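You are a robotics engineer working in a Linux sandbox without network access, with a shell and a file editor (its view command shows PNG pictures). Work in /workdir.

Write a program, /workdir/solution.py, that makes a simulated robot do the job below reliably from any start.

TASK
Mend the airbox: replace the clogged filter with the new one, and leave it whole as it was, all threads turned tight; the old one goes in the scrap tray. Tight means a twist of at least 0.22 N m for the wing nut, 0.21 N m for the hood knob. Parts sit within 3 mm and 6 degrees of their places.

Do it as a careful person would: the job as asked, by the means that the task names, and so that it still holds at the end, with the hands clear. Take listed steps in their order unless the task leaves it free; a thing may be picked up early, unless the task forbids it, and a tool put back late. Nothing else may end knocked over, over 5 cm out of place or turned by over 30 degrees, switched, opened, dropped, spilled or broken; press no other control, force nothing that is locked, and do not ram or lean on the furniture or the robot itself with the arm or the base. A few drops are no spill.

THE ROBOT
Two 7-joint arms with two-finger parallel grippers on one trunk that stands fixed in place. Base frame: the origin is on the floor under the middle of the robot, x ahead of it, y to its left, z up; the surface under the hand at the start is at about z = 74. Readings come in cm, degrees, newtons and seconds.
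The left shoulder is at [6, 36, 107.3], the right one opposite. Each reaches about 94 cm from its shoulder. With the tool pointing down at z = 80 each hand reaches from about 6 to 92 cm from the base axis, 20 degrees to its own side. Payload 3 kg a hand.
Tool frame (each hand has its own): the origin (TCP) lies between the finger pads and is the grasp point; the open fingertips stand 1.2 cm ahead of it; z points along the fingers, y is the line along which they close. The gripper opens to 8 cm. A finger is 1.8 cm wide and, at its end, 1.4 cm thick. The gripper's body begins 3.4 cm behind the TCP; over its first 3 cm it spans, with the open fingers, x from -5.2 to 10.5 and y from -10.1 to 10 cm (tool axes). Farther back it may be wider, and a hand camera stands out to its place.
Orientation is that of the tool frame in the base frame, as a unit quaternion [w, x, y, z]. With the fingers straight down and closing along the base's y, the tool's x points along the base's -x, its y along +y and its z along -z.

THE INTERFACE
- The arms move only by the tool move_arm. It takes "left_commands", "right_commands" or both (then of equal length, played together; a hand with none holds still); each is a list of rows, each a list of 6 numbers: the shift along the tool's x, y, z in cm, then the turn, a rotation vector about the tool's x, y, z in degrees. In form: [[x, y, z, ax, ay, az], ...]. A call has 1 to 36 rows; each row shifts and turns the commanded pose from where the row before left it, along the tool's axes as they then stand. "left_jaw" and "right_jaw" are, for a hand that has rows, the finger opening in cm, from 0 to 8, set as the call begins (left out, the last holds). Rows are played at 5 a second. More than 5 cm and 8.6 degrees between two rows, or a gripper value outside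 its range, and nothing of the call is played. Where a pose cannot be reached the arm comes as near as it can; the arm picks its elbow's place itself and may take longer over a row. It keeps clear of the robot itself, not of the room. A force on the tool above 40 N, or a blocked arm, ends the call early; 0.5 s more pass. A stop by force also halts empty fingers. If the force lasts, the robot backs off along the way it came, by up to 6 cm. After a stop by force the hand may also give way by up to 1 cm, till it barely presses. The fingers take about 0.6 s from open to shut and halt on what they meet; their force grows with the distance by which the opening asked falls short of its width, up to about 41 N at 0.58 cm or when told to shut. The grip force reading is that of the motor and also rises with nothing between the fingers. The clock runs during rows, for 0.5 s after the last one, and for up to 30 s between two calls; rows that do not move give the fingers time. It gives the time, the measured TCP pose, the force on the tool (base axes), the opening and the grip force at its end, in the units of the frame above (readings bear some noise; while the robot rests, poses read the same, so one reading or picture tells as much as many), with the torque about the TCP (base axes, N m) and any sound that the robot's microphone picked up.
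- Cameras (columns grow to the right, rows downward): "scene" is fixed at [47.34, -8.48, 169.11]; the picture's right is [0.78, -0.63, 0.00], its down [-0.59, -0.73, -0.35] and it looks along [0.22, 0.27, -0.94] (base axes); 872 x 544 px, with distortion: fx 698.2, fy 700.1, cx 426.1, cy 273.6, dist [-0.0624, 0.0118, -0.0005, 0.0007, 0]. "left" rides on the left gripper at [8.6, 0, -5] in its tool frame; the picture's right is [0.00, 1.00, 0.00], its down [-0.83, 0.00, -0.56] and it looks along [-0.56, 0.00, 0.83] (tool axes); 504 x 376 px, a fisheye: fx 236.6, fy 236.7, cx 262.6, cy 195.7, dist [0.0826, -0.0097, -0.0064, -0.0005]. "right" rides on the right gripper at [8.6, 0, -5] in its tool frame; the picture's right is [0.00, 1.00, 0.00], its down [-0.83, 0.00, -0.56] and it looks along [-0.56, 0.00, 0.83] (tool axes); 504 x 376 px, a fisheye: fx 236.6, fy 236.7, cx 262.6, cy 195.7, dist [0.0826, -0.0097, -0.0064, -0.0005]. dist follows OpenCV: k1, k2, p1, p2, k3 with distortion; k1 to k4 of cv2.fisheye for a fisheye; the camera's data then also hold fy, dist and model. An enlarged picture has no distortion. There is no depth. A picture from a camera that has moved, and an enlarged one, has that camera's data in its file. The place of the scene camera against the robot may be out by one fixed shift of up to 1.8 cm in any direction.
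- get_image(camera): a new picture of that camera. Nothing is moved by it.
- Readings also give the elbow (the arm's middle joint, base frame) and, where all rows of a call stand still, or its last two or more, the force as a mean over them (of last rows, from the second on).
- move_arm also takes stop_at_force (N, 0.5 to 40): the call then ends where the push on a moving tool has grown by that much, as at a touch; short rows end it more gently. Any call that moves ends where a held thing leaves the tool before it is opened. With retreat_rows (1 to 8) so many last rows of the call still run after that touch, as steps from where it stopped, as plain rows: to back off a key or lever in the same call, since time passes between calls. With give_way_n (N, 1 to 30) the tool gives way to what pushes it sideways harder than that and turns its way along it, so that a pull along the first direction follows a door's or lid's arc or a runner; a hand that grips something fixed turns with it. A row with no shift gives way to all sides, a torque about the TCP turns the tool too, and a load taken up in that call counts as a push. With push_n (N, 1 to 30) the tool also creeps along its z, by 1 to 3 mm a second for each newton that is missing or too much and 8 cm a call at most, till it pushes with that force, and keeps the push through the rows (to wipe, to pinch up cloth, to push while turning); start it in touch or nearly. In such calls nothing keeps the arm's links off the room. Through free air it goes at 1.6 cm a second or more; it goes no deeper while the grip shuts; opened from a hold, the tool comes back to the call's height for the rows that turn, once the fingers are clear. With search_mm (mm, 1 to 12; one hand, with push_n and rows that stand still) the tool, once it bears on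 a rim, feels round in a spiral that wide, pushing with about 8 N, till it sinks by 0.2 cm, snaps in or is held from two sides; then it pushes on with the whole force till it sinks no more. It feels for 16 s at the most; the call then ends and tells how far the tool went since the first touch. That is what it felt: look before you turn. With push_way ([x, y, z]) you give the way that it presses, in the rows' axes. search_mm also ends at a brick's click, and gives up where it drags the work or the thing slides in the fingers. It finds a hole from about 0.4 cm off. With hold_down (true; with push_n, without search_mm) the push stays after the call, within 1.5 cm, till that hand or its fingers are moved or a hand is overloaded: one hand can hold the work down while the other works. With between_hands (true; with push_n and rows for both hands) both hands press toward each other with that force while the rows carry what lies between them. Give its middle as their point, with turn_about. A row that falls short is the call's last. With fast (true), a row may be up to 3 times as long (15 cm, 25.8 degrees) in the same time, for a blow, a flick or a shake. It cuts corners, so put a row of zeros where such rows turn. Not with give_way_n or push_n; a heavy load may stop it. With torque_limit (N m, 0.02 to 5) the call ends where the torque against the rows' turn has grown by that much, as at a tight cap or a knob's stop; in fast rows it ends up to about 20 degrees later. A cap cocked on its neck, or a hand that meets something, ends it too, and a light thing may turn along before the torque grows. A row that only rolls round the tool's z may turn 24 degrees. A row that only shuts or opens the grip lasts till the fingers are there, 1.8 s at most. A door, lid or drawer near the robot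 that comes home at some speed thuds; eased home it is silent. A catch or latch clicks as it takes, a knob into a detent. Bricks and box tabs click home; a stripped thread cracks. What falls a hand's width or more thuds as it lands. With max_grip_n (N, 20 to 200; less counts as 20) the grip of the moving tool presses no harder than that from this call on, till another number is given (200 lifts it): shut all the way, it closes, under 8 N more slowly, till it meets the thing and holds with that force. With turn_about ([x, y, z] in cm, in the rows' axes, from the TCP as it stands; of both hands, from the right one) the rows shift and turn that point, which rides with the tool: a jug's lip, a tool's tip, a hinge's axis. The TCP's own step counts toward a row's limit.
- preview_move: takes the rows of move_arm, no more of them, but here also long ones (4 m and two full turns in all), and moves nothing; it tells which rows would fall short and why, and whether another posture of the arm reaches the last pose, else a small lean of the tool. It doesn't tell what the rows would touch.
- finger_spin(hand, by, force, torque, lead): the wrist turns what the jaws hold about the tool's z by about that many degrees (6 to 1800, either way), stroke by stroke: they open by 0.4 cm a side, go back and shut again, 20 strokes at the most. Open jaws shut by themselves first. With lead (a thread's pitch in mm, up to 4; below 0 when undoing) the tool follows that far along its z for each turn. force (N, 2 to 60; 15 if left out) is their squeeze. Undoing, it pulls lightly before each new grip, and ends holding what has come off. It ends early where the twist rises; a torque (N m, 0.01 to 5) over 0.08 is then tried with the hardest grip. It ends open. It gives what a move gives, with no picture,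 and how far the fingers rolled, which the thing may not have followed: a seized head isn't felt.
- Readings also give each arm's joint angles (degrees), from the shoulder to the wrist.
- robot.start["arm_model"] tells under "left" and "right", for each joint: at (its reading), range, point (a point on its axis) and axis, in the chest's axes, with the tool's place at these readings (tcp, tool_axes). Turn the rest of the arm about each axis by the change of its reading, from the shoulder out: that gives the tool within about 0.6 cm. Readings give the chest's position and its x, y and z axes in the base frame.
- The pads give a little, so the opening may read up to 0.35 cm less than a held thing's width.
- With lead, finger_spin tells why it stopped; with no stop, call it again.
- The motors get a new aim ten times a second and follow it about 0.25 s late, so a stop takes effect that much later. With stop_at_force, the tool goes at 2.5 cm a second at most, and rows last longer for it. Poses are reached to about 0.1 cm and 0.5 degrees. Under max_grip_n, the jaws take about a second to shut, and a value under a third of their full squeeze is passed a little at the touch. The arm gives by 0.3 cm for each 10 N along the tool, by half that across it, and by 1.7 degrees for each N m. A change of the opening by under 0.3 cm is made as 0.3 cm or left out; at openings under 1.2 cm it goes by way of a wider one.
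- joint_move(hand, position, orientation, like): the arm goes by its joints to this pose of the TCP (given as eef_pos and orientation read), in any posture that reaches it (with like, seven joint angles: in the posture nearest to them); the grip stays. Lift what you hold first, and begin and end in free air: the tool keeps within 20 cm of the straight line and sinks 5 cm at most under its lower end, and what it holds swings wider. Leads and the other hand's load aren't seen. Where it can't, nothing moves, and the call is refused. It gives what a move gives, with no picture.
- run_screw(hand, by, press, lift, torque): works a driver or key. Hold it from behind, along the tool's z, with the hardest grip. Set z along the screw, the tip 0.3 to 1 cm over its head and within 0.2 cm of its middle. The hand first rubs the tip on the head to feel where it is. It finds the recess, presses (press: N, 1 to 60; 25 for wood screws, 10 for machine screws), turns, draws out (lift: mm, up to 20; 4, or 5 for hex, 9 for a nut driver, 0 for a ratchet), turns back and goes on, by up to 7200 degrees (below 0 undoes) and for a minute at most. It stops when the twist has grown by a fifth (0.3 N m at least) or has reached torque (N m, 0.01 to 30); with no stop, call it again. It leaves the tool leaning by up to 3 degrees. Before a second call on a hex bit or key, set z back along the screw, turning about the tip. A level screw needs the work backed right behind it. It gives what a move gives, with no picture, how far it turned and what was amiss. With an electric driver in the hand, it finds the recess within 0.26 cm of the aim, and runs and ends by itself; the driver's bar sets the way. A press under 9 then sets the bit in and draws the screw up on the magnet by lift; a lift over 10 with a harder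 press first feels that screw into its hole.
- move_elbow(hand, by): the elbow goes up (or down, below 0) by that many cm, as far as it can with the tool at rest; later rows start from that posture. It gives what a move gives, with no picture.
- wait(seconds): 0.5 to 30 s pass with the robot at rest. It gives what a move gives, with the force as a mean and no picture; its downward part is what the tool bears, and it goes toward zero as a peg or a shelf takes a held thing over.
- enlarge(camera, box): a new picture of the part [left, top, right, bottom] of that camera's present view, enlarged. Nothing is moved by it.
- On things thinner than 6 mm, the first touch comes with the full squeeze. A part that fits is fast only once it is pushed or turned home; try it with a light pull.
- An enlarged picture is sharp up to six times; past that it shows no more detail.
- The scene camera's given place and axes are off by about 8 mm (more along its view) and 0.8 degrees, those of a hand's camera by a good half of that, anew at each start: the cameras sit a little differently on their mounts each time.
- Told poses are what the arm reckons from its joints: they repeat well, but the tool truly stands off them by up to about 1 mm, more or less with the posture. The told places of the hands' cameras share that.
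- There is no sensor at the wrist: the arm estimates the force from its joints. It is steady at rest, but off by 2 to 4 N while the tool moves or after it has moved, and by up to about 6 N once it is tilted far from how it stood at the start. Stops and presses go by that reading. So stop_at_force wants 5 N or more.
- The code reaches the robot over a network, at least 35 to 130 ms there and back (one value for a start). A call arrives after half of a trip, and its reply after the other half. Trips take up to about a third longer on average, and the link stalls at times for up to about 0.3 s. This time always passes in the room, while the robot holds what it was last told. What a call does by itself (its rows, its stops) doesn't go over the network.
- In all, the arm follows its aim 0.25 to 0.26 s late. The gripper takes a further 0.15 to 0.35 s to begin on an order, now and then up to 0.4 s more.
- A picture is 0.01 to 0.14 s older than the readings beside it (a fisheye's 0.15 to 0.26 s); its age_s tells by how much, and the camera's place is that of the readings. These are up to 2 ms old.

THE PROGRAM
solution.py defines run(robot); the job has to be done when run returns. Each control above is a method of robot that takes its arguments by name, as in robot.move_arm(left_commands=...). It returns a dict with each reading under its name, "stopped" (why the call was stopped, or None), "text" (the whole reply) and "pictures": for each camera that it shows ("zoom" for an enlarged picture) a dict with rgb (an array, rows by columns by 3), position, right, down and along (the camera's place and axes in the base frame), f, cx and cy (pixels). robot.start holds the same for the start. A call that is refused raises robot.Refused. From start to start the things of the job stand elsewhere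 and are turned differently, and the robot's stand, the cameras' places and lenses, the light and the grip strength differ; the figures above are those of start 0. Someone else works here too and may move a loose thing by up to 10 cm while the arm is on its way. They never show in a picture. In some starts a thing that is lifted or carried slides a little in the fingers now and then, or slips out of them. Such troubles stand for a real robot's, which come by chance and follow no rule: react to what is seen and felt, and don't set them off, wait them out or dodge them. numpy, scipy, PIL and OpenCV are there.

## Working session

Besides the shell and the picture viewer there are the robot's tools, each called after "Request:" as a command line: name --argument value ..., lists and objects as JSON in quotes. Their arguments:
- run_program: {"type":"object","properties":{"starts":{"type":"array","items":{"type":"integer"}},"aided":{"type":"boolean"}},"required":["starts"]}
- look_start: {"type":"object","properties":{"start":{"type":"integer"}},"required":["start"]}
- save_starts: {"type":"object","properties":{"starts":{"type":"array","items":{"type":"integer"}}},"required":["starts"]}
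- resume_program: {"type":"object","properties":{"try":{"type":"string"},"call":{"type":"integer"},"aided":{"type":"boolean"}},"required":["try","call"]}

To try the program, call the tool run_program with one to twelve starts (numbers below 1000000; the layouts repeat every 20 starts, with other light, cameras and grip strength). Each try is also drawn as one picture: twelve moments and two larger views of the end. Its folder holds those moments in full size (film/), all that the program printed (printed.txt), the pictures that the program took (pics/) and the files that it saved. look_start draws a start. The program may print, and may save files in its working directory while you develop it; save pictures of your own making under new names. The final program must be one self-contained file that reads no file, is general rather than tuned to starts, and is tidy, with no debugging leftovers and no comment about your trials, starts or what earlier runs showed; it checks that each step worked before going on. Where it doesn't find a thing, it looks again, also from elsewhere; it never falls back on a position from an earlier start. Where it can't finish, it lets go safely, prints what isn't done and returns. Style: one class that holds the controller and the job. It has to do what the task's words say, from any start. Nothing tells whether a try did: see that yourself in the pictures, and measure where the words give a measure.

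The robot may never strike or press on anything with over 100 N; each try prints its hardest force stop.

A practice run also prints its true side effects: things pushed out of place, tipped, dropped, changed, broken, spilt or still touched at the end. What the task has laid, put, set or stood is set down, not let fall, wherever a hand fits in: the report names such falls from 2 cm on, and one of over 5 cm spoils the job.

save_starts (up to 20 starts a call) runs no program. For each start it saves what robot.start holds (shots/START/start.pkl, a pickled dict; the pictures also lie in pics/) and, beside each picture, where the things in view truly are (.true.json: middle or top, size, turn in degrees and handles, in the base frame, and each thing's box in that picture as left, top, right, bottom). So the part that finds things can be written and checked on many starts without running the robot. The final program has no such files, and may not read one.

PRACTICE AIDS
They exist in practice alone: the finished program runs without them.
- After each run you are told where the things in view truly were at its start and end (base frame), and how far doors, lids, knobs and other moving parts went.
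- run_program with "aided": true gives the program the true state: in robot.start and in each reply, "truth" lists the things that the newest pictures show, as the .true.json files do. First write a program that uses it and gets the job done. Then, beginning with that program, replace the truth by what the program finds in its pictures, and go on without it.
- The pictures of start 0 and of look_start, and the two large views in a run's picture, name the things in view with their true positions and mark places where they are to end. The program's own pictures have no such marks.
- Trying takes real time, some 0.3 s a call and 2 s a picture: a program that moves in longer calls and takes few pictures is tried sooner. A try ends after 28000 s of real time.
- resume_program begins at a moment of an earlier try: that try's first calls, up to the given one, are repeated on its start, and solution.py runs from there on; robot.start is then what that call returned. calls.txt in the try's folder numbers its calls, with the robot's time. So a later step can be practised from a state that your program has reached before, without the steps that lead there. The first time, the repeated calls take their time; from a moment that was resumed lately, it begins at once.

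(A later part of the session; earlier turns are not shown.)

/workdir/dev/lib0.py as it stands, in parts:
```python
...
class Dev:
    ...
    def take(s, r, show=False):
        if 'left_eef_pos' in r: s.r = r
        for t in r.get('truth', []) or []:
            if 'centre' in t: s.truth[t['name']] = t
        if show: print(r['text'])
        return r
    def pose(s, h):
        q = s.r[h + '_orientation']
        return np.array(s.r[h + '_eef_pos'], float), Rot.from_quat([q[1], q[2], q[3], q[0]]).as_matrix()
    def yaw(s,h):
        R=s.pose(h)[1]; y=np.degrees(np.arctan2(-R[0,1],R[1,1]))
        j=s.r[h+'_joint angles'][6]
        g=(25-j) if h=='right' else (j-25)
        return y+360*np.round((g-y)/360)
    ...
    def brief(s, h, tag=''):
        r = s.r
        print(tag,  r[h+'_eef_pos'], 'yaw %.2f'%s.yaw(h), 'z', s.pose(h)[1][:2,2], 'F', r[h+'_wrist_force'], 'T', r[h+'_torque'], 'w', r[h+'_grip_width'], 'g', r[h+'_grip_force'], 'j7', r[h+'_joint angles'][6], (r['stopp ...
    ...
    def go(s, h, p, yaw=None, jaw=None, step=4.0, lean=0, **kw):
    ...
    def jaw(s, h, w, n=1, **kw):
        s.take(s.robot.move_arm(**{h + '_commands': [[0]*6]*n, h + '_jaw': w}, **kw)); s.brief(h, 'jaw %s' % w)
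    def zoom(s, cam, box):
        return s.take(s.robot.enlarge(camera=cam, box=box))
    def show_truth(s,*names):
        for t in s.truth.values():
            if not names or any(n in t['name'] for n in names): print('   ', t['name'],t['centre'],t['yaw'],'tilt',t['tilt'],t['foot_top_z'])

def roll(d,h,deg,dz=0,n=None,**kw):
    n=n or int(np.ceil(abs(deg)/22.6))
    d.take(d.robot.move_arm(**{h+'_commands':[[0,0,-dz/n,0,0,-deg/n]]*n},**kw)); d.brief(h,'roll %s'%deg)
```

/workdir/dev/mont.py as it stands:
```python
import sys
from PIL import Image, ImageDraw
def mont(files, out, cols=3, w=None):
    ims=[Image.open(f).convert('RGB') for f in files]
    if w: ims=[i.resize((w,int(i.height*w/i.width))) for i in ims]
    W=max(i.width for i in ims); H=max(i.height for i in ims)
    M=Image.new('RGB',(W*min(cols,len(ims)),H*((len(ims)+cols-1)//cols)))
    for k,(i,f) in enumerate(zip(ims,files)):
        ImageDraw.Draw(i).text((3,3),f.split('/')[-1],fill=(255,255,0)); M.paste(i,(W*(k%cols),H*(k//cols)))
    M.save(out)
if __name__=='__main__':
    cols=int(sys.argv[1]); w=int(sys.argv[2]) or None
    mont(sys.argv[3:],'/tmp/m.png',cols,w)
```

```bash
cd /workdir; cat runs/011_start5/printed.txt | cut -c1-150 | grep -v '^go.* $' | grep -v '^jaw 5' | grep -v '^roll 180'| head -36; python3 dev/mont.py 4 400 $(ls runs/011_start5/pics/*.png | tail -n +2| head -8)
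```

```text
jaw 0 [48.13, -26.03, 77.61] yaw 89.84 z [ 0.003 -0.006] F [-1.9, 1.4, 0.1] T [-0.21, -0.34, -0.07] w 1.9 g 36.7 j7 -37.6  
    filter retaining plate [60.0, -9.9, 89.5] -90.0 tilt 1 [88.6, 90.3]
    airbox base [60.0, -10.0, 81.9] -90.0 tilt 0 [75.4, 88.4]
go [ 60.  -10.   85.5] [60.03, -9.95, 86.07] yaw 90.16 z [-0.003  0.006] F [-0.1, 2.2, 2.4] T [-0.37, -0.18, 0.0] w 1.9 g 36.8 j7 -39.7 stopped in row
    new filter [60.1, -10.0, 81.9] -90.0 tilt 0 [79.6, 84.2]
    filter retaining plate [60.0, -9.9, 84.7] -90.0 tilt 1 [83.8, 85.5]
    airbox base [60.0, -10.0, 81.9] -90.0 tilt 0 [75.4, 88.4]
jaw 4 [60.03, -9.95, 86.06] yaw 90.16 z [-0.003  0.006] F [-0.2, 2.4, 1.9] T [-0.33, -0.17, 0.01] w 4.0 g 0.0 j7 -39.7  
jaw 0 [47.92, -18.97, 76.95] yaw 101.93 z [-0.003 -0.003] F [-2.0, 1.3, -0.6] T [-0.04, -0.24, 0.03] w 3.3 g 36.6 j7 -117.4  
    filter retaining plate [60.0, -9.9, 84.6] -90.0 tilt 0 [83.8, 85.4]
    wing nut [60.0, -9.9, 89.4] 90.0 tilt 0 [88.7, 90.2]
    airbox base [60.0, -10.0, 81.9] -90.0 tilt 0 [75.4, 88.4]
go [ 60 -10  87] [60.0, -9.97, 87.41] yaw 180.46 z [0.002 0.008] F [-0.6, 0.9, 3.1] T [-0.07, -0.15, -0.01] w 3.3 g 37.0 j7 -173.5 stopped in row 17 (
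    wing nut [60.0, -10.0, 86.6] 90.0 tilt 0 [85.9, 87.4]
    airbox base [60.0, -10.0, 81.9] -90.0 tilt 0 [75.4, 88.4]
roll -180 [60.0, -9.96, 87.37] yaw 1.15 z [-0.002 -0.004] F [-1.3, 0.7, 4.5] T [-0.08, -0.11, 0.13] w 3.3 g 36.7 j7 -9.4  
    wing nut [60.0, -10.0, 86.6] -90.0 tilt 0 [85.8, 87.3]
jaw 0 [60.0, -9.96, 87.29] yaw 180.46 z [-0.     0.004] F [-0.4, -1.3, 1.5] T [0.02, -0.32, -0.21] w 3.3 g 36.9 j7 -173.8  
roll -180 [59.96, -9.98, 87.25] yaw 0.11 z [ 0.002 -0.002] F [-0.4, 0.8, -0.4] T [-0.28, 0.0, -0.08] w 3.3 g 36.4 j7 -8.7  
    wing nut [60.0, -10.0, 86.5] 90.0 tilt 0 [85.8, 87.3]
jaw 0 [60.02, -9.95, 87.27] yaw 180.34 z [0.002 0.006] F [-1.4, -1.2, 0.7] T [0.07, -0.04, -0.16] w 3.3 g 36.6 j7 -173.7  
roll -180 [60.01, -9.98, 87.25] yaw -0.00 z [ 0.006 -0.004] F [-2.5, 0.1, 1.9] T [-0.09, -0.02, -0.05] w 3.3 g 37.1 j7 -8.7  
    wing nut [60.0, -10.0, 86.5] -90.0 tilt 0 [85.8, 87.2]
jaw 0 [59.99, -9.97, 87.17] yaw 180.23 z [-0.002 -0.   ] F [-0.7, -0.4, 1.9] T [-0.13, 0.03, -0.2] w 3.3 g 36.8 j7 -173.6  
roll -180 [59.98, -9.99, 87.11] yaw 0.00 z [0.    0.006] F [-2.0, 0.1, 2.5] T [-0.25, -0.42, -0.07] w 3.3 g 37.1 j7 -9.0  
    wing nut [60.0, -10.0, 86.5] 89.0 tilt 0 [85.7, 87.2]
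jaw 0 [60.05, -9.96, 87.07] yaw 180.23 z [0.002 0.004] F [0.1, 2.6, 0.3] T [-0.29, -0.2, 0.12] w 3.28 g 36.7 j7 -173.8  
roll -180 [60.02, -9.95, 87.05] yaw -0.00 z [ 0.004 -0.004] F [-2.2, -0.6, 1.4] T [-0.18, 0.0, -0.09] w 3.28 g 36.6 j7 -8.8  
    wing nut [60.0, -10.0, 86.4] -91.0 tilt 0 [85.7, 87.2]
jaw 0 [59.99, -9.94, 86.98] yaw 180.34 z [0.002 0.002] F [0.3, 1.7, -1.5] T [-0.07, -0.03, -0.08] w 3.25 g 37.5 j7 -174.0  
roll -180 [60.01, -9.99, 86.93] yaw 0.11 z [-0.002 -0.002] F [1.0, -0.7, 1.7] T [-0.13, -0.19, -0.28] w 3.25 g 36.7 j7 -9.2  
    wing nut [60.0, -10.0, 86.4] 89.0 tilt 0 [85.6, 87.1]
jaw 0 [59.97, -9.97, 86.92] yaw 180.23 z [0.002 0.004] F [-1.2, 0.1, -1.6] T [0.1, -0.17, -0.06] w 3.25 g 36.6 j7 -174.2  
roll -180 [59.98, -10.0, 86.89] yaw -0.11 z [ 0.006 -0.002] F [0.4, 1.8, 4.2] T [-0.27, 0.04, -0.01] w 3.25 g 36.9 j7 -9.0  
    wing nut [60.0, -10.0, 86.3] -91.0 tilt 0 [85.6, 87.1]
jaw 0 [59.98, -9.94, 86.77] yaw 180.34 z [ 0.    -0.002] F [-0.1, 0.7, -0.2] T [-0.13, -0.13, 0.18] w 3.28 g 37.5 j7 -173.9  
```

View /tmp/m.png

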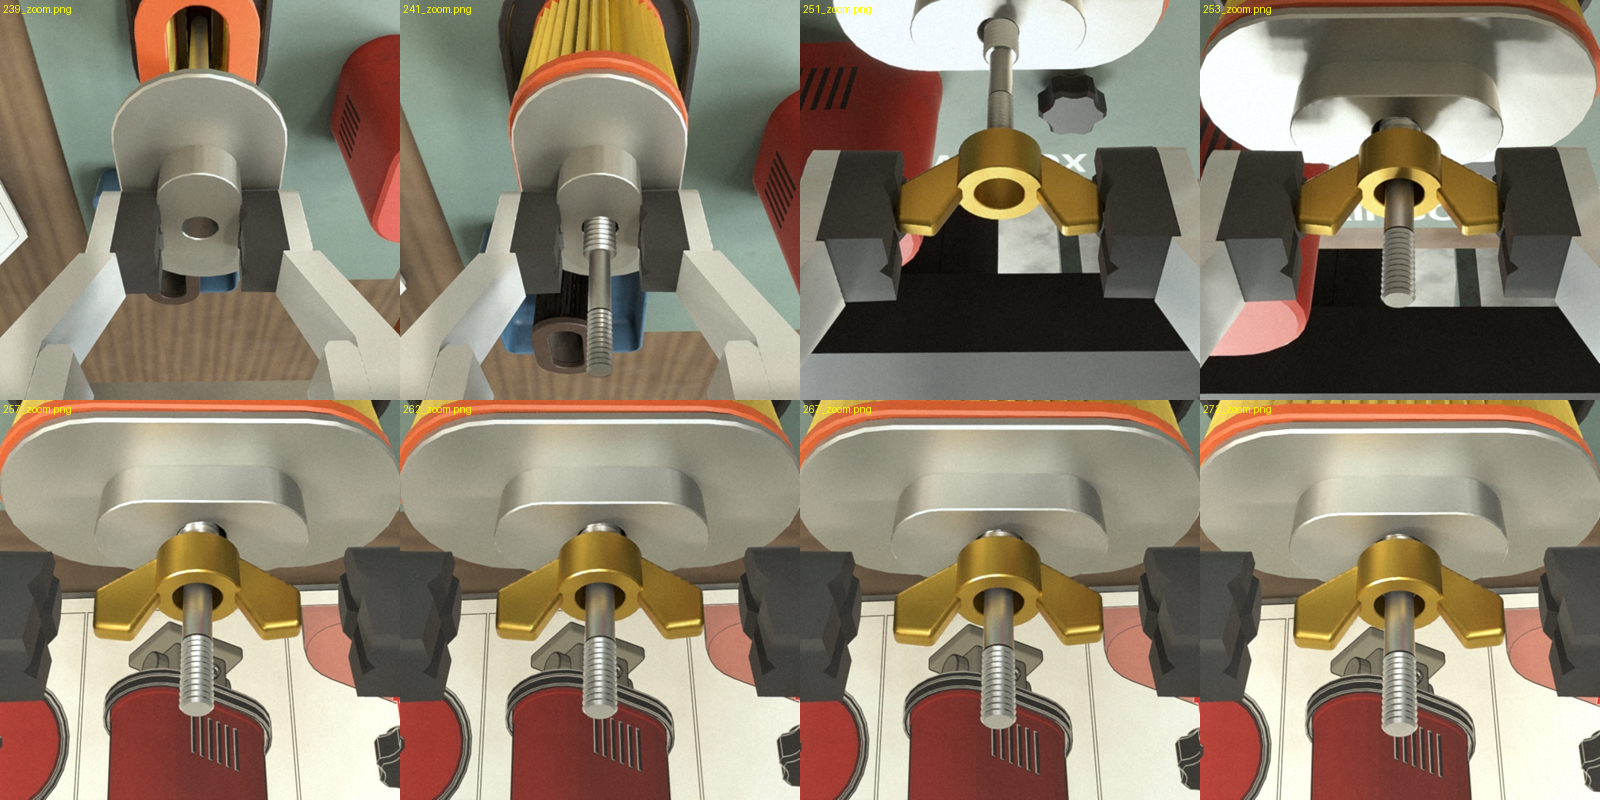

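```bash
cd /workdir; cat > dev/e8.py <<'EOF'
def run(robot):
    d = Dev(robot); h='right'
    bx,by=60,-10
    d.go(h,[bx,by,86.9],0)
    for k in range(3):
        roll(d,h,180-d.yaw(h)); d.go(h,[bx,by,86.9],180); d.jaw(h,0)
        d.show_truth('wing','plate')
        r=d.take(robot.move_arm(right_commands=[[0,0,0,0,0,6]]*30,torque_limit=0.25)); d.brief(h,'tl')
        d.show_truth('wing','plate')
        if r['stopped']: print(r['stopped']); break
        d.jaw(h,5)
    d.zoom(h, [190,210,330,350]); d.show_truth('wing','plate','base','new')
    for k in range(40):
        r=d.take(robot.move_arm(right_commands=[[0,0,0,0,0,2]]))
        t=d.truth
        print('%.1f'%d.yaw(h), r['right_torque'][2], r['right_grip_width'], 'nut',t['wing nut']['yaw'],'plate',t['filter retaining plate']['yaw'],'base',t['airbox base']['yaw'], r['stopped'] or '', r.get('heard',''))
        if r['right_grip_width']<2.5: break
        if k%5==4: d.zoom(h, [190,210,330,350])
EOF
cat dev/lib0.py dev/e8.py > solution.py
```

```text
(no output)
```

Request:
resume_program --try "011_start5" --call 273 --aided true

```text
start 5: the program ran to its end; ended at 594 s after 48 calls; force stops 0; side effects: air nut is still touched; picture: runs/012_start5/film.png
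truly, at the start (base frame, cm): new filter middle [65.3, -22.0, 77.7], turned -179.0 degrees; red airbox hood middle [60.0, -10.0, 83.5], turned -90.0 degrees; hood knob middle [60.0, -10.0, 88.4], turned -90.0 degrees; scrap tray top [62.5, 11.5, 75.8], turned -90.0 degrees; airbox base middle [60.0, -10.0, 81.9], turned -90.0 degrees; airbox board middle [55.5, -10.0, 75.2], turned -90.0 degrees; scrap tray middle [62.5, 11.5, 76.8], turned -90.0 degrees
truly, at the end (base frame, cm): new filter middle [59.7, -10.0, 82.0], turned -89.0 degrees; filter retaining plate middle [59.8, -10.0, 84.7], turned -89.0 degrees; red airbox hood middle [48.0, -2.0, 79.3], turned -88.0 degrees; wing nut middle [59.7, -10.1, 86.2], turned 5.0 degrees; hood knob middle [47.8, -13.0, 76.3], turned -98.0 degrees; clogged filter middle [62.5, 11.8, 78.1], turned -90.0 degrees; scrap tray top [62.5, 11.5, 75.8], turned -90.0 degrees; airbox base middle [59.8, -10.0, 82.0], turned -89.0 degrees; airbox board middle [55.5, -10.0, 75.2], turned -90.0 degrees; scrap tray middle [62.5, 11.5, 76.8], turned -90.0 degrees; airbox leaflet middle [87.1, -5.4, 87.3], turned -87.0 degrees
[-0.2, -1.0, 0.0] T [0.12, 0.02, -0.14] w 4.99 g 0.0 j7 -125.3  
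go [ 60.  -10.   86.9] [60.0, -10.06, 86.92] yaw 179.89 z [ 0.002 -0.   ] F [-0.9, 0.3, -0.2] T [-0.02, -0.03, -0.11] w 4.99 g 0.0 j7 -125.1  
jaw 0 [59.97, -10.0, 86.78] yaw 179.54 z [ 0.002 -0.   ] F [1.3, 0.9, 0.2] T [-0.05, 0.09, -0.09] w 3.28 g 36.5 j7 -124.6  
    filter retaining plate [60.0, -10.0, 84.6] -91.0 tilt 0 [83.8, 85.4]
    wing nut [60.0, -10.0, 86.1] 89.0 tilt 0 [85.4, 86.9]
tl [59.99, -10.0, 86.75] yaw 81.97 z [0.    0.003] F [0.0, 0.3, 1.3] T [0.16, 0.18, -0.03] w 3.28 g 36.5 j7 -36.5 stopped in row 17 (right hand): the torque grew by the amount asked; t 
    filter retaining plate [60.0, -10.0, 84.6] -90.0 tilt 0 [83.8, 85.4]
    wing nut [60.0, -10.0, 86.1] -8.0 tilt 0 [85.4, 86.9]
stopped in row 17 (right hand): the torque grew by the amount asked; the commanded pose is now the measured one
    new filter [59.9, -10.0, 81.9] -90.0 tilt 0 [79.6, 84.2]
    filter retaining plate [60.0, -10.0, 84.6] -90.0 tilt 0 [83.8, 85.4]
    wing nut [60.0, -10.0, 86.1] -8.0 tilt 0 [85.4, 86.9]
    airbox base [60.0, -10.0, 81.9] -90.0 tilt 0 [75.4, 88.4]
80.5 0.14 3.28 nut -10.0 plate -91.0 base -91.0  
78.5 0.02 3.28 nut -12.0 plate -91.0 base -91.0  
76.7 -0.04 3.28 nut -14.0 plate -91.0 base -91.0  
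74.7 0.06 3.28 nut -16.0 plate -91.0 base -91.0  
72.4 0.1 3.28 nut -18.0 plate -91.0 base -91.0  
70.7 0.05 3.28 nut -19.0 plate -91.0 base -91.0  
68.6 0.09 3.28 nut -22.0 plate -91.0 base -91.0  
66.7 0.08 3.28 nut -23.0 plate -91.0 base -91.0  
64.6 0.16 3.28 nut -25.0 plate -91.0 base -91.0  
62.9 0.21 3.28 nut -26.0 plate -91.0 base -91.0  
60.7 0.2 3.28 nut -27.0 plate -91.0 base -91.0  
58.9 0.23 3.28 nut -27.0 plate -91.0 base -91.0  
56.5 0.15 3.25 nut -27.0 plate -91.0 base -91.0  
54.8 0.16 3.25 nut -28.0 plate -91.0 base -91.0  
52.5 0.11 3.22 nut -28.0 plate -91.0 base -91.0  
50.6 0.07 3.22 nut -28.0 plate -91.0 base -91.0  
48.3 -0.01 3.2 nut -28.0 plate -91.0 base -91.0  
46.4 -0.08 3.2 nut -28.0 plate -91.0 base -91.0  
44.0 -0.17 3.2 nut -28.0 plate -91.0 base -91.0  
42.2 -0.17 3.17 nut -28.0 plate -91.0 base -91.0  
40.2 -0.23 3.12 nut -28.0 plate -91.0 base -91.0  
37.9 -0.24 3.04 nut -26.0 plate -89.0 base -89.0  
36.0 -0.26 2.99 nut -26.0 plate -89.0 base -89.0  
34.0 -0.22 2.91 nut -26.0 plate -89.0 base -89.0  
31.8 -0.31 2.83 nut -25.0 plate -89.0 base -89.0  
29.9 -0.37 2.78 nut -25.0 plate -89.0 base -89.0  
28.0 -0.3 1.35 nut 5.0 plate -89.0 base -89.0
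```

```bash
cd /workdir; cat runs/012_start5/printed.txt | cut -c1-210 | grep -v '^go.* $' | grep -v '^jaw 5' | grep -v '^roll 180'| head -42
```

```text
roll 179.8852938879562 [59.99, -9.89, 86.93] yaw 180.57 z [ 0.004 -0.002] F [-2.1, 1.4, -0.3] T [-0.01, -0.33, 0.04] w 4.99 g 0.0 j7 -125.4  
jaw 0 [60.08, -10.07, 86.85] yaw 179.54 z [-0.004 -0.002] F [-0.3, 1.2, 0.0] T [0.04, -0.14, 0.12] w 3.28 g 37.0 j7 -124.8  
    filter retaining plate [60.0, -10.1, 84.6] -91.0 tilt 0 [83.8, 85.4]
    wing nut [60.0, -10.1, 86.2] 89.0 tilt 0 [85.5, 87.0]
tl [59.98, -10.05, 86.83] yaw -0.57 z [-0.004  0.006] F [-3.1, 2.9, 1.1] T [0.25, -0.22, 0.11] w 3.28 g 37.0 j7 37.8  
    filter retaining plate [60.0, -10.1, 84.6] -91.0 tilt 0 [83.8, 85.4]
    wing nut [60.1, -10.1, 86.2] -91.0 tilt 0 [85.5, 86.9]
jaw 0 [60.01, -10.04, 86.83] yaw 179.43 z [-0.006 -0.002] F [-0.6, 1.0, 2.4] T [0.11, -0.08, -0.05] w 3.28 g 37.1 j7 -124.8  
    filter retaining plate [60.0, -10.0, 84.6] -90.0 tilt 0 [83.8, 85.4]
    wing nut [60.0, -10.0, 86.2] -91.0 tilt 0 [85.4, 86.9]
tl [60.03, -10.05, 86.84] yaw -0.46 z [-0.002  0.006] F [0.2, 1.4, -0.2] T [-0.17, -0.13, -0.08] w 3.28 g 36.6 j7 37.8  
    filter retaining plate [60.0, -10.0, 84.6] -91.0 tilt 0 [83.8, 85.5]
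    wing nut [60.0, -10.1, 86.2] 89.0 tilt 0 [85.5, 86.9]
jaw 0 [59.97, -10.0, 86.78] yaw 179.54 z [ 0.002 -0.   ] F [1.3, 0.9, 0.2] T [-0.05, 0.09, -0.09] w 3.28 g 36.5 j7 -124.6  
    filter retaining plate [60.0, -10.0, 84.6] -91.0 tilt 0 [83.8, 85.4]
    wing nut [60.0, -10.0, 86.1] 89.0 tilt 0 [85.4, 86.9]
tl [59.99, -10.0, 86.75] yaw 81.97 z [0.    0.003] F [0.0, 0.3, 1.3] T [0.16, 0.18, -0.03] w 3.28 g 36.5 j7 -36.5 stopped in row 17 (right hand): the torque grew by the amount asked; t 
    filter retaining plate [60.0, -10.0, 84.6] -90.0 tilt 0 [83.8, 85.4]
    wing nut [60.0, -10.0, 86.1] -8.0 tilt 0 [85.4, 86.9]
stopped in row 17 (right hand): the torque grew by the amount asked; the commanded pose is now the measured one
    new filter [59.9, -10.0, 81.9] -90.0 tilt 0 [79.6, 84.2]
    filter retaining plate [60.0, -10.0, 84.6] -90.0 tilt 0 [83.8, 85.4]
    wing nut [60.0, -10.0, 86.1] -8.0 tilt 0 [85.4, 86.9]
    airbox base [60.0, -10.0, 81.9] -90.0 tilt 0 [75.4, 88.4]
80.5 0.14 3.28 nut -10.0 plate -91.0 base -91.0  
78.5 0.02 3.28 nut -12.0 plate -91.0 base -91.0  
76.7 -0.04 3.28 nut -14.0 plate -91.0 base -91.0  
74.7 0.06 3.28 nut -16.0 plate -91.0 base -91.0  
72.4 0.1 3.28 nut -18.0 plate -91.0 base -91.0  
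70.7 0.05 3.28 nut -19.0 plate -91.0 base -91.0  
68.6 0.09 3.28 nut -22.0 plate -91.0 base -91.0  
66.7 0.08 3.28 nut -23.0 plate -91.0 base -91.0  
64.6 0.16 3.28 nut -25.0 plate -91.0 base -91.0  
62.9 0.21 3.28 nut -26.0 plate -91.0 base -91.0  
60.7 0.2 3.28 nut -27.0 plate -91.0 base -91.0  
58.9 0.23 3.28 nut -27.0 plate -91.0 base -91.0  
56.5 0.15 3.25 nut -27.0 plate -91.0 base -91.0  
54.8 0.16 3.25 nut -28.0 plate -91.0 base -91.0  
52.5 0.11 3.22 nut -28.0 plate -91.0 base -91.0  
50.6 0.07 3.22 nut -28.0 plate -91.0 base -91.0  
48.3 -0.01 3.2 nut -28.0 plate -91.0 base -91.0  
46.4 -0.08 3.2 nut -28.0 plate -91.0 base -91.0  
```

```bash
cd /workdir; sed -n '286,290p' runs/012_start5/calls.txt; cat > dev/e9.py <<'EOF'
def run(robot):
    d = Dev(robot); h='right'
    bx,by=60,-10
    d.jaw(h,5)
    for rep in range(2):
        roll(d,h,176-d.yaw(h)); d.go(h,[bx,by,86.75],172)
        out=[]
        for k in range(24):
            r=d.take(robot.move_arm(right_commands=[[0,0,0,0,0,4]])); out.append(r['right_torque'][2])
        print('free',out)
    roll(d,h,176-d.yaw(h)); d.go(h,[bx,by,86.75],172); d.jaw(h,0)
    d.zoom(h, [190,210,330,350]); d.show_truth('wing','plate','base','new')
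    for k in range(36):
        r=d.take(robot.move_arm(right_commands=[[0,0,0,0,0,4]]))
        t=d.truth
        print('%.1f'%d.yaw(h), r['right_torque'][2], r['right_grip_width'], 'nut',t['wing nut']['yaw'],'plate',t['filter retaining plate']['yaw'],'base',t['airbox base']['yaw'],t['airbox base']['tilt'], r['stopped'] or '', r.get('heard',''))
        if k%8==7: d.zoom(h, [190,210,330,350])
        if r['right_grip_width']>3: break
EOF
cat dev/lib0.py dev/e9.py > solution.py
```

```text
286 564.4 s move_arm
287 566.1 s move_arm
288 571.1 s move_arm
289 571.1 s enlarge
290 571.9 s move_arm
```

Request:
resume_program --try "012_start5" --call 289 --aided true

```text
start 5: the program ran to its end; ended at 646 s after 97 calls; force stops 0; side effects: air nut is still touched; picture: runs/013_start5/film.png
truly, at the start (base frame, cm): new filter middle [65.3, -22.0, 77.7], turned -179.0 degrees; red airbox hood middle [60.0, -10.0, 83.5], turned -90.0 degrees; hood knob middle [60.0, -10.0, 88.4], turned -90.0 degrees; scrap tray top [62.5, 11.5, 75.8], turned -90.0 degrees; airbox base middle [60.0, -10.0, 81.9], turned -90.0 degrees; airbox board middle [55.5, -10.0, 75.2], turned -90.0 degrees; scrap tray middle [62.5, 11.5, 76.8], turned -90.0 degrees
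truly, at the end (base frame, cm): new filter middle [59.9, -9.9, 81.9], turned -91.0 degrees; filter retaining plate middle [60.0, -9.9, 84.6], turned -91.0 degrees; red airbox hood middle [48.0, -2.0, 79.3], turned -88.0 degrees; wing nut middle [60.0, -9.9, 86.1], turned -117.0 degrees; hood knob middle [47.8, -13.0, 76.3], turned -98.0 degrees; clogged filter middle [62.5, 11.8, 78.1], turned -90.0 degrees; scrap tray top [62.5, 11.5, 75.8], turned -90.0 degrees; airbox base middle [60.0, -10.0, 81.9], turned -91.0 degrees; airbox board middle [55.5, -10.0, 75.2], turned -90.0 degrees; scrap tray middle [62.5, 11.5, 76.8], turned -90.0 degrees; airbox leaflet middle [87.1, -5.4, 87.3], turned -87.0 degrees
 [ 0.008 -0.   ] F [-2.4, 0.2, 0.2] T [-0.07, -0.41, 0.1] w 4.99 g 0.0 j7 -122.2  
go [ 60.   -10.    86.75] [59.97, -9.94, 86.68] yaw 171.62 z [-0.002  0.002] F [-2.2, 1.2, -0.6] T [-0.16, -0.41, 0.06] w 4.99 g 0.2 j7 -117.7  
jaw 0 [60.0, -9.96, 86.65] yaw 171.62 z [-0.004  0.   ] F [0.8, -0.9, -0.8] T [-0.11, -0.15, -0.01] w 1.4 g 37.2 j7 -117.8  
    new filter [59.9, -10.0, 81.9] -90.0 tilt 0 [79.6, 84.2]
    filter retaining plate [60.0, -10.0, 84.6] -90.0 tilt 0 [83.8, 85.4]
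    wing nut [60.0, -10.0, 86.1] -8.0 tilt 0 [85.4, 86.9]
    airbox base [60.0, -10.0, 81.9] -90.0 tilt 0 [75.4, 88.4]
168.1 0.13 1.4 nut -9.0 plate -91.0 base -91.0 0  
163.8 -0.03 1.38 nut -10.0 plate -91.0 base -91.0 0  
160.0 -0.07 1.38 nut -10.0 plate -91.0 base -91.0 0  
155.5 -0.05 1.35 nut -10.0 plate -91.0 base -91.0 0  
151.8 -0.04 1.33 nut -10.0 plate -91.0 base -91.0 0  
147.8 0.23 1.33 nut -10.0 plate -91.0 base -91.0 0  
144.0 0.24 1.33 nut -11.0 plate -91.0 base -91.0 0  
140.1 0.15 1.33 nut -14.0 plate -91.0 base -91.0 0  
136.2 0.13 1.33 nut -18.0 plate -91.0 base -91.0 0  
132.1 0.08 1.33 nut -22.0 plate -91.0 base -91.0 0  
128.3 0.13 1.33 nut -25.0 plate -91.0 base -91.0 0  
124.3 0.15 1.33 nut -29.0 plate -91.0 base -91.0 0  
120.1 0.18 1.33 nut -33.0 plate -91.0 base -91.0 0  
116.2 0.22 1.33 nut -37.0 plate -91.0 base -91.0 0  
112.6 0.31 1.33 nut -40.0 plate -91.0 base -91.0 0  
107.8 0.03 1.35 nut -45.0 plate -91.0 base -91.0 0  
103.9 0.11 1.35 nut -49.0 plate -91.0 base -91.0 0  
100.3 0.32 1.35 nut -51.0 plate -91.0 base -91.0 0  
96.8 0.41 1.35 nut -55.0 plate -91.0 base -91.0 0  
91.9 0.15 1.35 nut -60.0 plate -91.0 base -91.0 0  
87.7 0.14 1.35 nut -65.0 plate -91.0 base -91.0 0  
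83.8 0.11 1.35 nut -69.0 plate -91.0 base -91.0 0  
80.2 0.4 1.35 nut -72.0 plate -91.0 base -91.0 0  
77.1 0.87 1.38 nut -73.0 plate -91.0 base -91.0 0  
73.2 1.05 1.38 nut -77.0 plate -91.0 base -91.0 0  
69.0 1.05 1.4 nut -81.0 plate -91.0 base -91.0 0  
65.1 1.03 1.4 nut -84.0 plate -91.0 base -91.0 0  
61.1 0.94 1.4 nut -88.0 plate -91.0 base -91.0 0  
57.5 1.02 1.43 nut -91.0 plate -91.0 base -91.0 0  
53.3 0.97 1.43 nut -95.0 plate -91.0 base -91.0 0  
49.5 0.95 1.43 nut -99.0 plate -91.0 base -91.0 0  
45.4 1.11 1.43 nut -103.0 plate -91.0 base -91.0 0  
41.7 1.14 1.46 nut -107.0 plate -91.0 base -91.0 0  
37.7 1.24 1.46 nut -110.0 plate -91.0 base -91.0 0  
33.7 1.27 1.48 nut -114.0 plate -91.0 base -91.0 0  
29.7 1.22 1.51 nut -117.0 plate -91.0 base -91.0 0
```

```bash
cd /workdir; cat runs/013_start5/printed.txt | cut -c1-210 | grep -v '^go.* $' | grep -v '^jaw 5' | grep -v '^roll '| head -12; python3 dev/mont.py 5 330 $(ls runs/013_start5/pics/*.png | tail -n +2| head -5)
```

```text
free [-0.04, -0.06, -0.01, -0.09, -0.13, -0.03, -0.18, -0.21, -0.15, -0.23, -0.25, -0.23, -0.2, -0.1, -0.14, -0.12, -0.15, -0.1, -0.16, -0.08, 0.01, -0.03, 0.0, -0.01]
free [-0.07, -0.08, -0.06, -0.09, -0.08, -0.14, -0.11, 0.0, -0.07, 0.0, 0.15, 0.07, 0.07, -0.03, -0.02, 0.0, -0.02, -0.03, -0.09, -0.09, -0.17, 0.01, 0.01, -0.01]
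jaw 0 [60.0, -9.96, 86.65] yaw 171.62 z [-0.004  0.   ] F [0.8, -0.9, -0.8] T [-0.11, -0.15, -0.01] w 1.4 g 37.2 j7 -117.8  
    new filter [59.9, -10.0, 81.9] -90.0 tilt 0 [79.6, 84.2]
    filter retaining plate [60.0, -10.0, 84.6] -90.0 tilt 0 [83.8, 85.4]
    wing nut [60.0, -10.0, 86.1] -8.0 tilt 0 [85.4, 86.9]
    airbox base [60.0, -10.0, 81.9] -90.0 tilt 0 [75.4, 88.4]
168.1 0.13 1.4 nut -9.0 plate -91.0 base -91.0 0  
163.8 -0.03 1.38 nut -10.0 plate -91.0 base -91.0 0  
160.0 -0.07 1.38 nut -10.0 plate -91.0 base -91.0 0  
155.5 -0.05 1.35 nut -10.0 plate -91.0 base -91.0 0  
151.8 -0.04 1.33 nut -10.0 plate -91.0 base -91.0 0  
```

View /tmp/m.png

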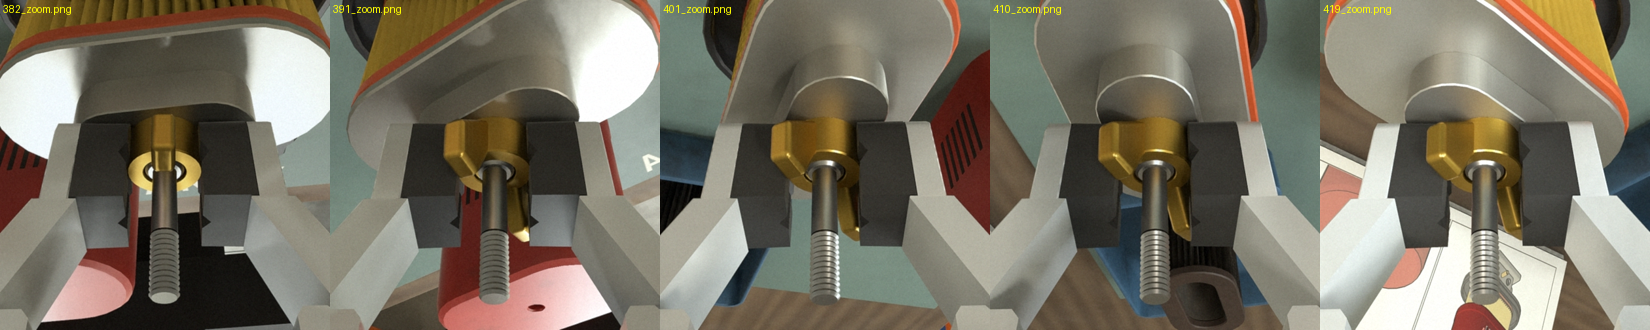

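```bash
cd /workdir; cat > dev/e10.py <<'EOF'
def run(robot):
    d = Dev(robot); h='right'
    bx,by=60,-10
    def st(tag):
        t=d.truth; r=d.r
        print(tag,'%.1f'%d.yaw(h), 'Tz',r['right_torque'][2], r['right_grip_width'], 'nut',t['wing nut']['yaw'],t['wing nut']['centre'],'plate',t['filter retaining plate']['yaw'],'base',t['airbox base']['yaw'],t['airbox base']['tilt'], (r['stopped'] or '')[:70], r.get('heard',''))
    d.zoom(h, [190,210,330,350])
    d.jaw(h,5)
    roll(d,h,172-d.yaw(h)); d.go(h,[bx,by,86.8],172); d.jaw(h,0)
    for L in (0.2,0.3,0.4,0.5,0.6,0.8):
        d.take(robot.move_arm(right_commands=[[0,0,0,0,0,-8]]*int((225-d.yaw(h))/8))); st('back')
        d.take(robot.move_arm(right_commands=[[0,0,0,0,0,5]]*34,torque_limit=L)); st('L=%s'%L)
    d.take(robot.move_arm(right_commands=[[0,0,0,0,0,-8]]*int((225-d.yaw(h))/8))); st('back')
    d.jaw(h,5)
    y=d.truth['wing nut']['yaw']%180+90
    roll(d,h,y-d.yaw(h)); d.jaw(h,0)
    r=d.take(robot.finger_spin(hand=h,by=360,torque=0.3,lead=1.0)); st('spin'); print(r['text'].split('chest axes')[1])
    d.jaw(h,5)
    for k in range(3):
        y=d.truth['wing nut']['yaw']%180
        if y<45: y+=180
        roll(d,h,y-d.yaw(h)); d.go(h,[bx,by,86.8],y); d.jaw(h,0)
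        for j in range(5):
            d.take(robot.move_arm(right_commands=[[0,0,0,0,0,5]]*4)); st('on')
        d.jaw(h,5)
EOF
cat dev/lib0.py dev/e10.py > solution.py
```

```text
(no output)
```

Request:
resume_program --try "012_start5" --call 289 --aided true

```text
start 5: the program ran to its end; ended at 711 s after 50 calls; force stops 0; side effects: none; picture: runs/014_start5/film.png
truly, at the start (base frame, cm): new filter middle [65.3, -22.0, 77.7], turned -179.0 degrees; red airbox hood middle [60.0, -10.0, 83.5], turned -90.0 degrees; hood knob middle [60.0, -10.0, 88.4], turned -90.0 degrees; scrap tray top [62.5, 11.5, 75.8], turned -90.0 degrees; airbox base middle [60.0, -10.0, 81.9], turned -90.0 degrees; airbox board middle [55.5, -10.0, 75.2], turned -90.0 degrees; scrap tray middle [62.5, 11.5, 76.8], turned -90.0 degrees
truly, at the end (base frame, cm): new filter middle [59.9, -10.0, 81.9], turned -91.0 degrees; filter retaining plate middle [60.0, -10.0, 84.6], turned -92.0 degrees; red airbox hood middle [48.0, -2.0, 79.3], turned -88.0 degrees; wing nut middle [60.0, -10.0, 86.1], turned -174.0 degrees; hood knob middle [47.8, -13.0, 76.3], turned -98.0 degrees; clogged filter middle [62.5, 11.8, 78.1], turned -90.0 degrees; scrap tray top [62.5, 11.5, 75.8], turned -90.0 degrees; airbox base middle [60.0, -10.0, 81.9], turned -91.0 degrees; airbox board middle [55.5, -10.0, 75.2], turned -90.0 degrees; scrap tray middle [62.5, 11.5, 76.8], turned -90.0 degrees; airbox leaflet middle [87.1, -5.4, 87.3], turned -87.0 degrees
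, -2.4] T [-0.1, -0.21, 0.04] w 5.12 g 0.2 j7 -139.8  
jaw 0 [60.05, -9.96, 86.79] yaw 192.74 z [-0.     0.004] F [-0.6, -0.3, -2.2] T [-0.11, -0.21, 0.02] w 1.4 g 36.8 j7 -139.9  
on 172.9 Tz 0.02 1.38 nut 2.0 [60.0, -10.0, 86.1] plate -92.0 base -91.0 0  
on 152.9 Tz 0.21 1.33 nut -4.0 [60.0, -10.0, 86.1] plate -92.0 base -91.0 0  
on 133.2 Tz 0.36 1.33 nut -21.0 [60.0, -10.0, 86.1] plate -92.0 base -91.0 0  
on 113.5 Tz 0.48 1.35 nut -39.0 [60.0, -10.0, 86.1] plate -92.0 base -91.0 0  
on 93.7 Tz 0.73 1.38 nut -57.0 [60.0, -10.0, 86.1] plate -92.0 base -91.0 0  
jaw 5 [60.0, -9.98, 86.78] yaw 92.68 z [-0.001  0.001] F [-0.6, -0.7, -0.2] T [0.09, -0.1, 0.11] w 4.97 g 0.0 j7 -49.3  
roll 30.324193126214368 [59.97, -9.93, 86.77] yaw 123.28 z [ 0. -0.] F [-1.5, 0.5, -0.5] T [-0.06, -0.3, -0.17] w 4.97 g 0.0 j7 -77.0  
go [ 60.  -10.   86.8] [60.03, -10.04, 86.77] yaw 122.87 z [ 0. -0.] F [-1.9, 1.9, -1.4] T [-0.26, -0.35, -0.17] w 4.97 g 0.0 j7 -76.8  
jaw 0 [60.04, -10.03, 86.77] yaw 122.87 z [ 0. -0.] F [-1.4, 2.2, -1.4] T [-0.26, -0.35, -0.15] w 1.4 g 36.7 j7 -76.8  
on 102.6 Tz 0.18 1.33 nut -57.0 [60.0, -9.9, 86.1] plate -92.0 base -91.0 0  
on 84.0 Tz 0.58 1.4 nut -66.0 [60.0, -10.0, 86.1] plate -92.0 base -91.0 0  
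on 64.3 Tz 1.02 1.43 nut -85.0 [60.0, -10.0, 86.1] plate -92.0 base -91.0 0  
on 44.8 Tz 1.25 1.43 nut -103.0 [60.0, -10.0, 86.1] plate -92.0 base -91.0 0  
on 25.1 Tz 1.2 1.56 nut -121.0 [60.0, -10.0, 86.1] plate -92.0 base -91.0 0  
jaw 5 [60.0, -10.02, 86.77] yaw 22.60 z [0.001 0.006] F [0.1, 0.6, 1.2] T [-0.18, -0.22, -0.17] w 4.97 g 0.1 j7 13.5  
roll 36.40210644957308 [60.04, -10.0, 86.8] yaw 59.49 z [0.002 0.001] F [1.0, -0.2, -0.2] T [-0.04, 0.02, 0.09] w 4.97 g 0.1 j7 -19.3  
go [ 60.  -10.   86.8] [60.04, -10.0, 86.78] yaw 58.67 z [0.001 0.003] F [-0.8, 0.0, -0.1] T [-0.11, -0.15, 0.09] w 4.97 g 0.0 j7 -18.6  
jaw 0 [60.02, -9.99, 86.79] yaw 58.67 z [0.001 0.003] F [-1.5, 0.7, -0.4] T [-0.19, -0.2, 0.09] w 1.4 g 36.8 j7 -18.6  
on 39.0 Tz 0.03 1.33 nut -121.0 [60.0, -10.0, 86.1] plate -92.0 base -91.0 0  
on 21.2 Tz 1.26 1.61 nut -124.0 [60.0, -10.0, 86.1] plate -92.0 base -91.0 0  
on 1.3 Tz 1.51 1.74 nut -141.0 [60.0, -10.0, 86.1] plate -92.0 base -91.0 0  
on -18.3 Tz 1.65 1.9 nut -157.0 [60.0, -10.0, 86.1] plate -92.0 base -91.0 0  
on -37.8 Tz 1.85 2.08 nut -174.0 [60.0, -10.0, 86.1] plate -92.0 base -91.0 0  
jaw 5 [60.0, -10.1, 86.79] yaw -41.47 z [0. 0.] F [-0.4, -1.6, -0.5] T [-0.05, -0.19, -0.04] w 4.97 g 0.0 j7 72.3
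```

```bash
cd /workdir; cat runs/014_start5/printed.txt | cut -c1-210 | grep -v '^go.* $' | grep -v '^jaw ' | grep -v '^roll '| head -24
```

```text
back 219.6 Tz -0.19 1.33 nut 16.0 [60.0, -10.0, 86.1] plate -89.0 base -89.0 0  
L=0.2 206.9 Tz -0.04 1.33 nut 4.0 [60.0, -10.0, 86.1] plate -90.0 base -90.0 0 stopped in row 3 (right hand): the torque grew by the amount asked; th 
back 222.9 Tz -0.24 1.33 nut 20.0 [60.0, -10.0, 86.1] plate -89.0 base -89.0 0  
L=0.3 192.3 Tz -0.17 1.33 nut -8.0 [60.0, -10.0, 86.1] plate -90.0 base -90.0 0 stopped in row 7 (right hand): the torque grew by the amount asked; th 
back 224.4 Tz -0.16 1.33 nut 21.0 [60.0, -10.0, 86.1] plate -89.0 base -89.0 0  
L=0.4 177.4 Tz -0.03 1.33 nut -22.0 [60.0, -10.0, 86.1] plate -91.0 base -91.0 0 stopped in row 11 (right hand): the torque grew by the amount asked; t 
back 217.3 Tz 0.05 1.33 nut 12.0 [60.0, -10.0, 86.1] plate -89.0 base -89.0 0  
L=0.5 97.2 Tz -0.02 1.33 nut -56.0 [60.0, -10.0, 86.1] plate -91.0 base -91.0 0 stopped in row 25 (right hand): the torque grew by the amount asked; t 
back 217.1 Tz 0.06 1.33 nut 10.0 [60.0, -10.0, 86.1] plate -89.0 base -89.0 0  
L=0.6 83.0 Tz -0.03 1.33 nut -70.0 [60.0, -10.0, 86.1] plate -90.0 base -90.0 0 stopped in row 29 (right hand): the torque grew by the amount asked; t 
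back 218.8 Tz -0.23 1.33 nut 11.0 [60.0, -10.0, 86.1] plate -89.0 base -89.0 0  
L=0.8 106.2 Tz 0.09 1.3 nut -47.0 [60.0, -10.0, 86.1] plate -91.0 base -90.0 0 stopped in row 24 (right hand): the torque grew by the amount asked; t 
back 218.1 Tz -0.13 1.33 nut 11.0 [60.0, -10.0, 86.1] plate -89.0 base -89.0 0  
spin 39.5 Tz 0.24 5.12 nut 13.0 [60.0, -10.0, 86.1] plate -91.0 base -91.0 0 the twist at the wrist rose to the torque asked for 
: [[1.0, 0.0, 0.0], [0.0, 1.0, 0.0], [0.0, 0.0, 1.0]]
fingers rolled: 128.0
strokes: 4
stopped: the twist at the wrist rose to the torque asked for
on 172.9 Tz 0.02 1.38 nut 2.0 [60.0, -10.0, 86.1] plate -92.0 base -91.0 0  
on 152.9 Tz 0.21 1.33 nut -4.0 [60.0, -10.0, 86.1] plate -92.0 base -91.0 0  
on 133.2 Tz 0.36 1.33 nut -21.0 [60.0, -10.0, 86.1] plate -92.0 base -91.0 0  
on 113.5 Tz 0.48 1.35 nut -39.0 [60.0, -10.0, 86.1] plate -92.0 base -91.0 0  
on 93.7 Tz 0.73 1.38 nut -57.0 [60.0, -10.0, 86.1] plate -92.0 base -91.0 0  
on 102.6 Tz 0.18 1.33 nut -57.0 [60.0, -9.9, 86.1] plate -92.0 base -91.0 0  
```

```bash
cd /workdir; tail -1 runs/014_start5/calls.txt; cat > dev/e11.py <<'EOF'
def run(robot):
    d = Dev(robot); h='right'
    bx,by=60,-10
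    def st(tag):
        t=d.truth; r=d.r
        print(tag,'%.1f'%d.yaw(h), 'z',r['right_eef_pos'][2],'Tz',r['right_torque'][2], r['right_grip_width'], 'knob',t['hood knob']['yaw'],t['hood knob']['foot_top_z'],t['hood knob']['tilt'],'hood',t['red airbox hood']['yaw'],'base',t['airbox base']['yaw'],t['airbox base']['tilt'], (r['stopped'] or '')[:70], r.get('heard',''))
    d.go(h,[bx,by,93],-40); d.go(h,[48,-2,93],92,jaw=8); d.go(h,[48,-2,81.6],92); d.jaw(h,0)
    d.go(h,[48,-2,96],92); d.go(h,[bx,by,96],90); d.go(h,[bx,by,95.5],90)
    d.zoom(h, [140,130,380,370]); d.show_truth('hood')
    d.go(h,[bx,by,91],90,step=0.4,stop_at_force=6)
    d.go(h,[bx,by,85.2],90,step=0.25,stop_at_force=6)
    d.zoom(h, [140,130,380,370]); d.show_truth('hood')
    d.jaw(h,8); d.go(h,[bx,by,94],90); d.go(h,[47.8,-13,94],90,jaw=5); d.go(h,[47.8,-13,78],90); d.go(h,[47.8,-13,76.85],90); d.jaw(h,0)
    d.go(h,[47.8,-13,91],90); d.go(h,[bx,by,91],200); d.go(h,[bx,by,90.5],200)
    d.zoom(h, [160,180,360,360]); d.show_truth('knob')
    d.go(h,[bx,by,89],200,step=0.15,stop_at_force=6); st('set')
    z=d.pose(h)[0][2]
    for i in range(9):
        roll(d,h,-240,-0.053); st('stroke')
        d.jaw(h,4.2); roll(d,h,200-d.yaw(h)); z=max(z-0.053,88.95); d.go(h,[bx,by,z],200); d.jaw(h,0)
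    for i in range(3):
        for j in range(12):
            d.take(robot.move_arm(right_commands=[[0,0,0,0,0,5]]*4)); st('on')
        d.jaw(h,4.2); roll(d,h,200-d.yaw(h)); d.go(h,[bx,by,88.95],200); d.jaw(h,0)
EOF
cat dev/lib0.py dev/e11.py > solution.py
```

```text
339 710.9 s move_arm
```

Request:
resume_program --try "014_start5" --call 339 --aided true

```text
start 5: the program crashed; ended at 717 s after 3 calls; force stops 1, the hardest at 40 N; side effects: none; picture: runs/015_start5/film.png
truly, at the start (base frame, cm): new filter middle [65.3, -22.0, 77.7], turned -179.0 degrees; red airbox hood middle [60.0, -10.0, 83.5], turned -90.0 degrees; hood knob middle [60.0, -10.0, 88.4], turned -90.0 degrees; scrap tray top [62.5, 11.5, 75.8], turned -90.0 degrees; airbox base middle [60.0, -10.0, 81.9], turned -90.0 degrees; airbox board middle [55.5, -10.0, 75.2], turned -90.0 degrees; scrap tray middle [62.5, 11.5, 76.8], turned -90.0 degrees
truly, at the end (base frame, cm): new filter middle [59.9, -10.0, 81.9], turned -91.0 degrees; filter retaining plate middle [60.0, -10.0, 84.6], turned -92.0 degrees; red airbox hood middle [50.5, 3.9, 79.3], turned -101.0 degrees; wing nut middle [60.0, -10.0, 86.1], turned -174.0 degrees; hood knob middle [47.8, -13.0, 76.3], turned -98.0 degrees; clogged filter middle [62.5, 11.8, 78.1], turned -90.0 degrees; scrap tray top [62.5, 11.5, 75.8], turned -90.0 degrees; airbox board middle [55.5, -10.0, 75.2], turned -90.0 degrees; airbox base middle [60.0, -10.0, 81.9], turned -91.0 degrees; scrap tray middle [62.5, 11.5, 76.8], turned -90.0 degrees; airbox leaflet middle [87.1, -5.4, 87.3], turned -87.0 degrees
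go [ 60 -10  93] [60.02, -9.92, 93.04] yaw -39.88 z [0.001 0.008] F [-0.8, 0.8, -2.5] T [-0.1, -0.19, 0.08] w 4.97 g 0.0 j7 69.0  
go [48 -2 93] [47.98, -2.08, 93.01] yaw 92.11 z [-0.001 -0.004] F [-0.7, -0.2, 0.5] T [-0.01, -0.21, -0.01] w 7.98 g 0.0 j7 -45.1  
go [48.  -2.  81.6] [48.09, -1.94, 84.21] yaw 91.94 z [-0.001 -0.004] F [0.1, -0.1, 0.2] T [0.19, -0.21, -0.06] w 7.98 g 0.0 j7 -37.0 stopped in row 3 (right hand): the force on the tool passed its limit  
Traceback (most recent call last):
  File "solution.py", line 68, in run
    d.go(h,[bx,by,93],-40); d.go(h,[48,-2,93],92,jaw=8); d.go(h,[48,-2,81.6],92); d.jaw(h,0)
                                                         ~~~~^^^^^^^^^^^^^^^^^^^
  File "solution.py", line 49, in go
    raise RuntimeError('short')
RuntimeError: short
```

```bash
cd /workdir; cat runs/015_start5/printed.txt | cut -c1-150 | grep -v '^go.* $' | grep -v '^jaw ' | grep -v '^roll '| head -44
```

```text
go [48.  -2.  81.6] [48.09, -1.94, 84.21] yaw 91.94 z [-0.001 -0.004] F [0.1, -0.1, 0.2] T [0.19, -0.21, -0.06] w 7.98 g 0.0 j7 -37.0 stopped in row 3
Traceback (most recent call last):
  File "solution.py", line 68, in run
    d.go(h,[bx,by,93],-40); d.go(h,[48,-2,93],92,jaw=8); d.go(h,[48,-2,81.6],92); d.jaw(h,0)
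                                                         ~~~~^^^^^^^^^^^^^^^^^^^
  File "solution.py", line 49, in go
    raise RuntimeError('short')
RuntimeError: short
```

```bash
cd /workdir; python3 - <<'EOF'
s=open('dev/e11.py').read()
a=s.index("    d.go(h,[bx,by,93],-40)"); b=s.index("    d.zoom(h, [140,130,380,370]); d.show_truth('hood')")
s=s[:a]+"""    d.take(robot.get_image(camera=h)); d.show_truth('hood')
    t=d.truth['red airbox hood']; x,y=t['centre'][:2]; w=t['yaw']+180
    d.go(h,[x,y,88],w); d.take(robot.get_image(camera=h)); d.show_truth('hood')
    t=d.truth['red airbox hood']; x,y=t['centre'][:2]; w=t['yaw']+180
    d.go(h,[x,y,88],w); d.go(h,[x,y,81.6],w); d.jaw(h,0)
    d.go(h,[x,y,96],w); d.go(h,[bx,by,96],90); d.go(h,[bx,by,95.5],90)
"""+s[b:]
open('dev/e11.py','w').write(s)
EOF
cat dev/lib0.py dev/e11.py > solution.py
```

```text
(no output)
```

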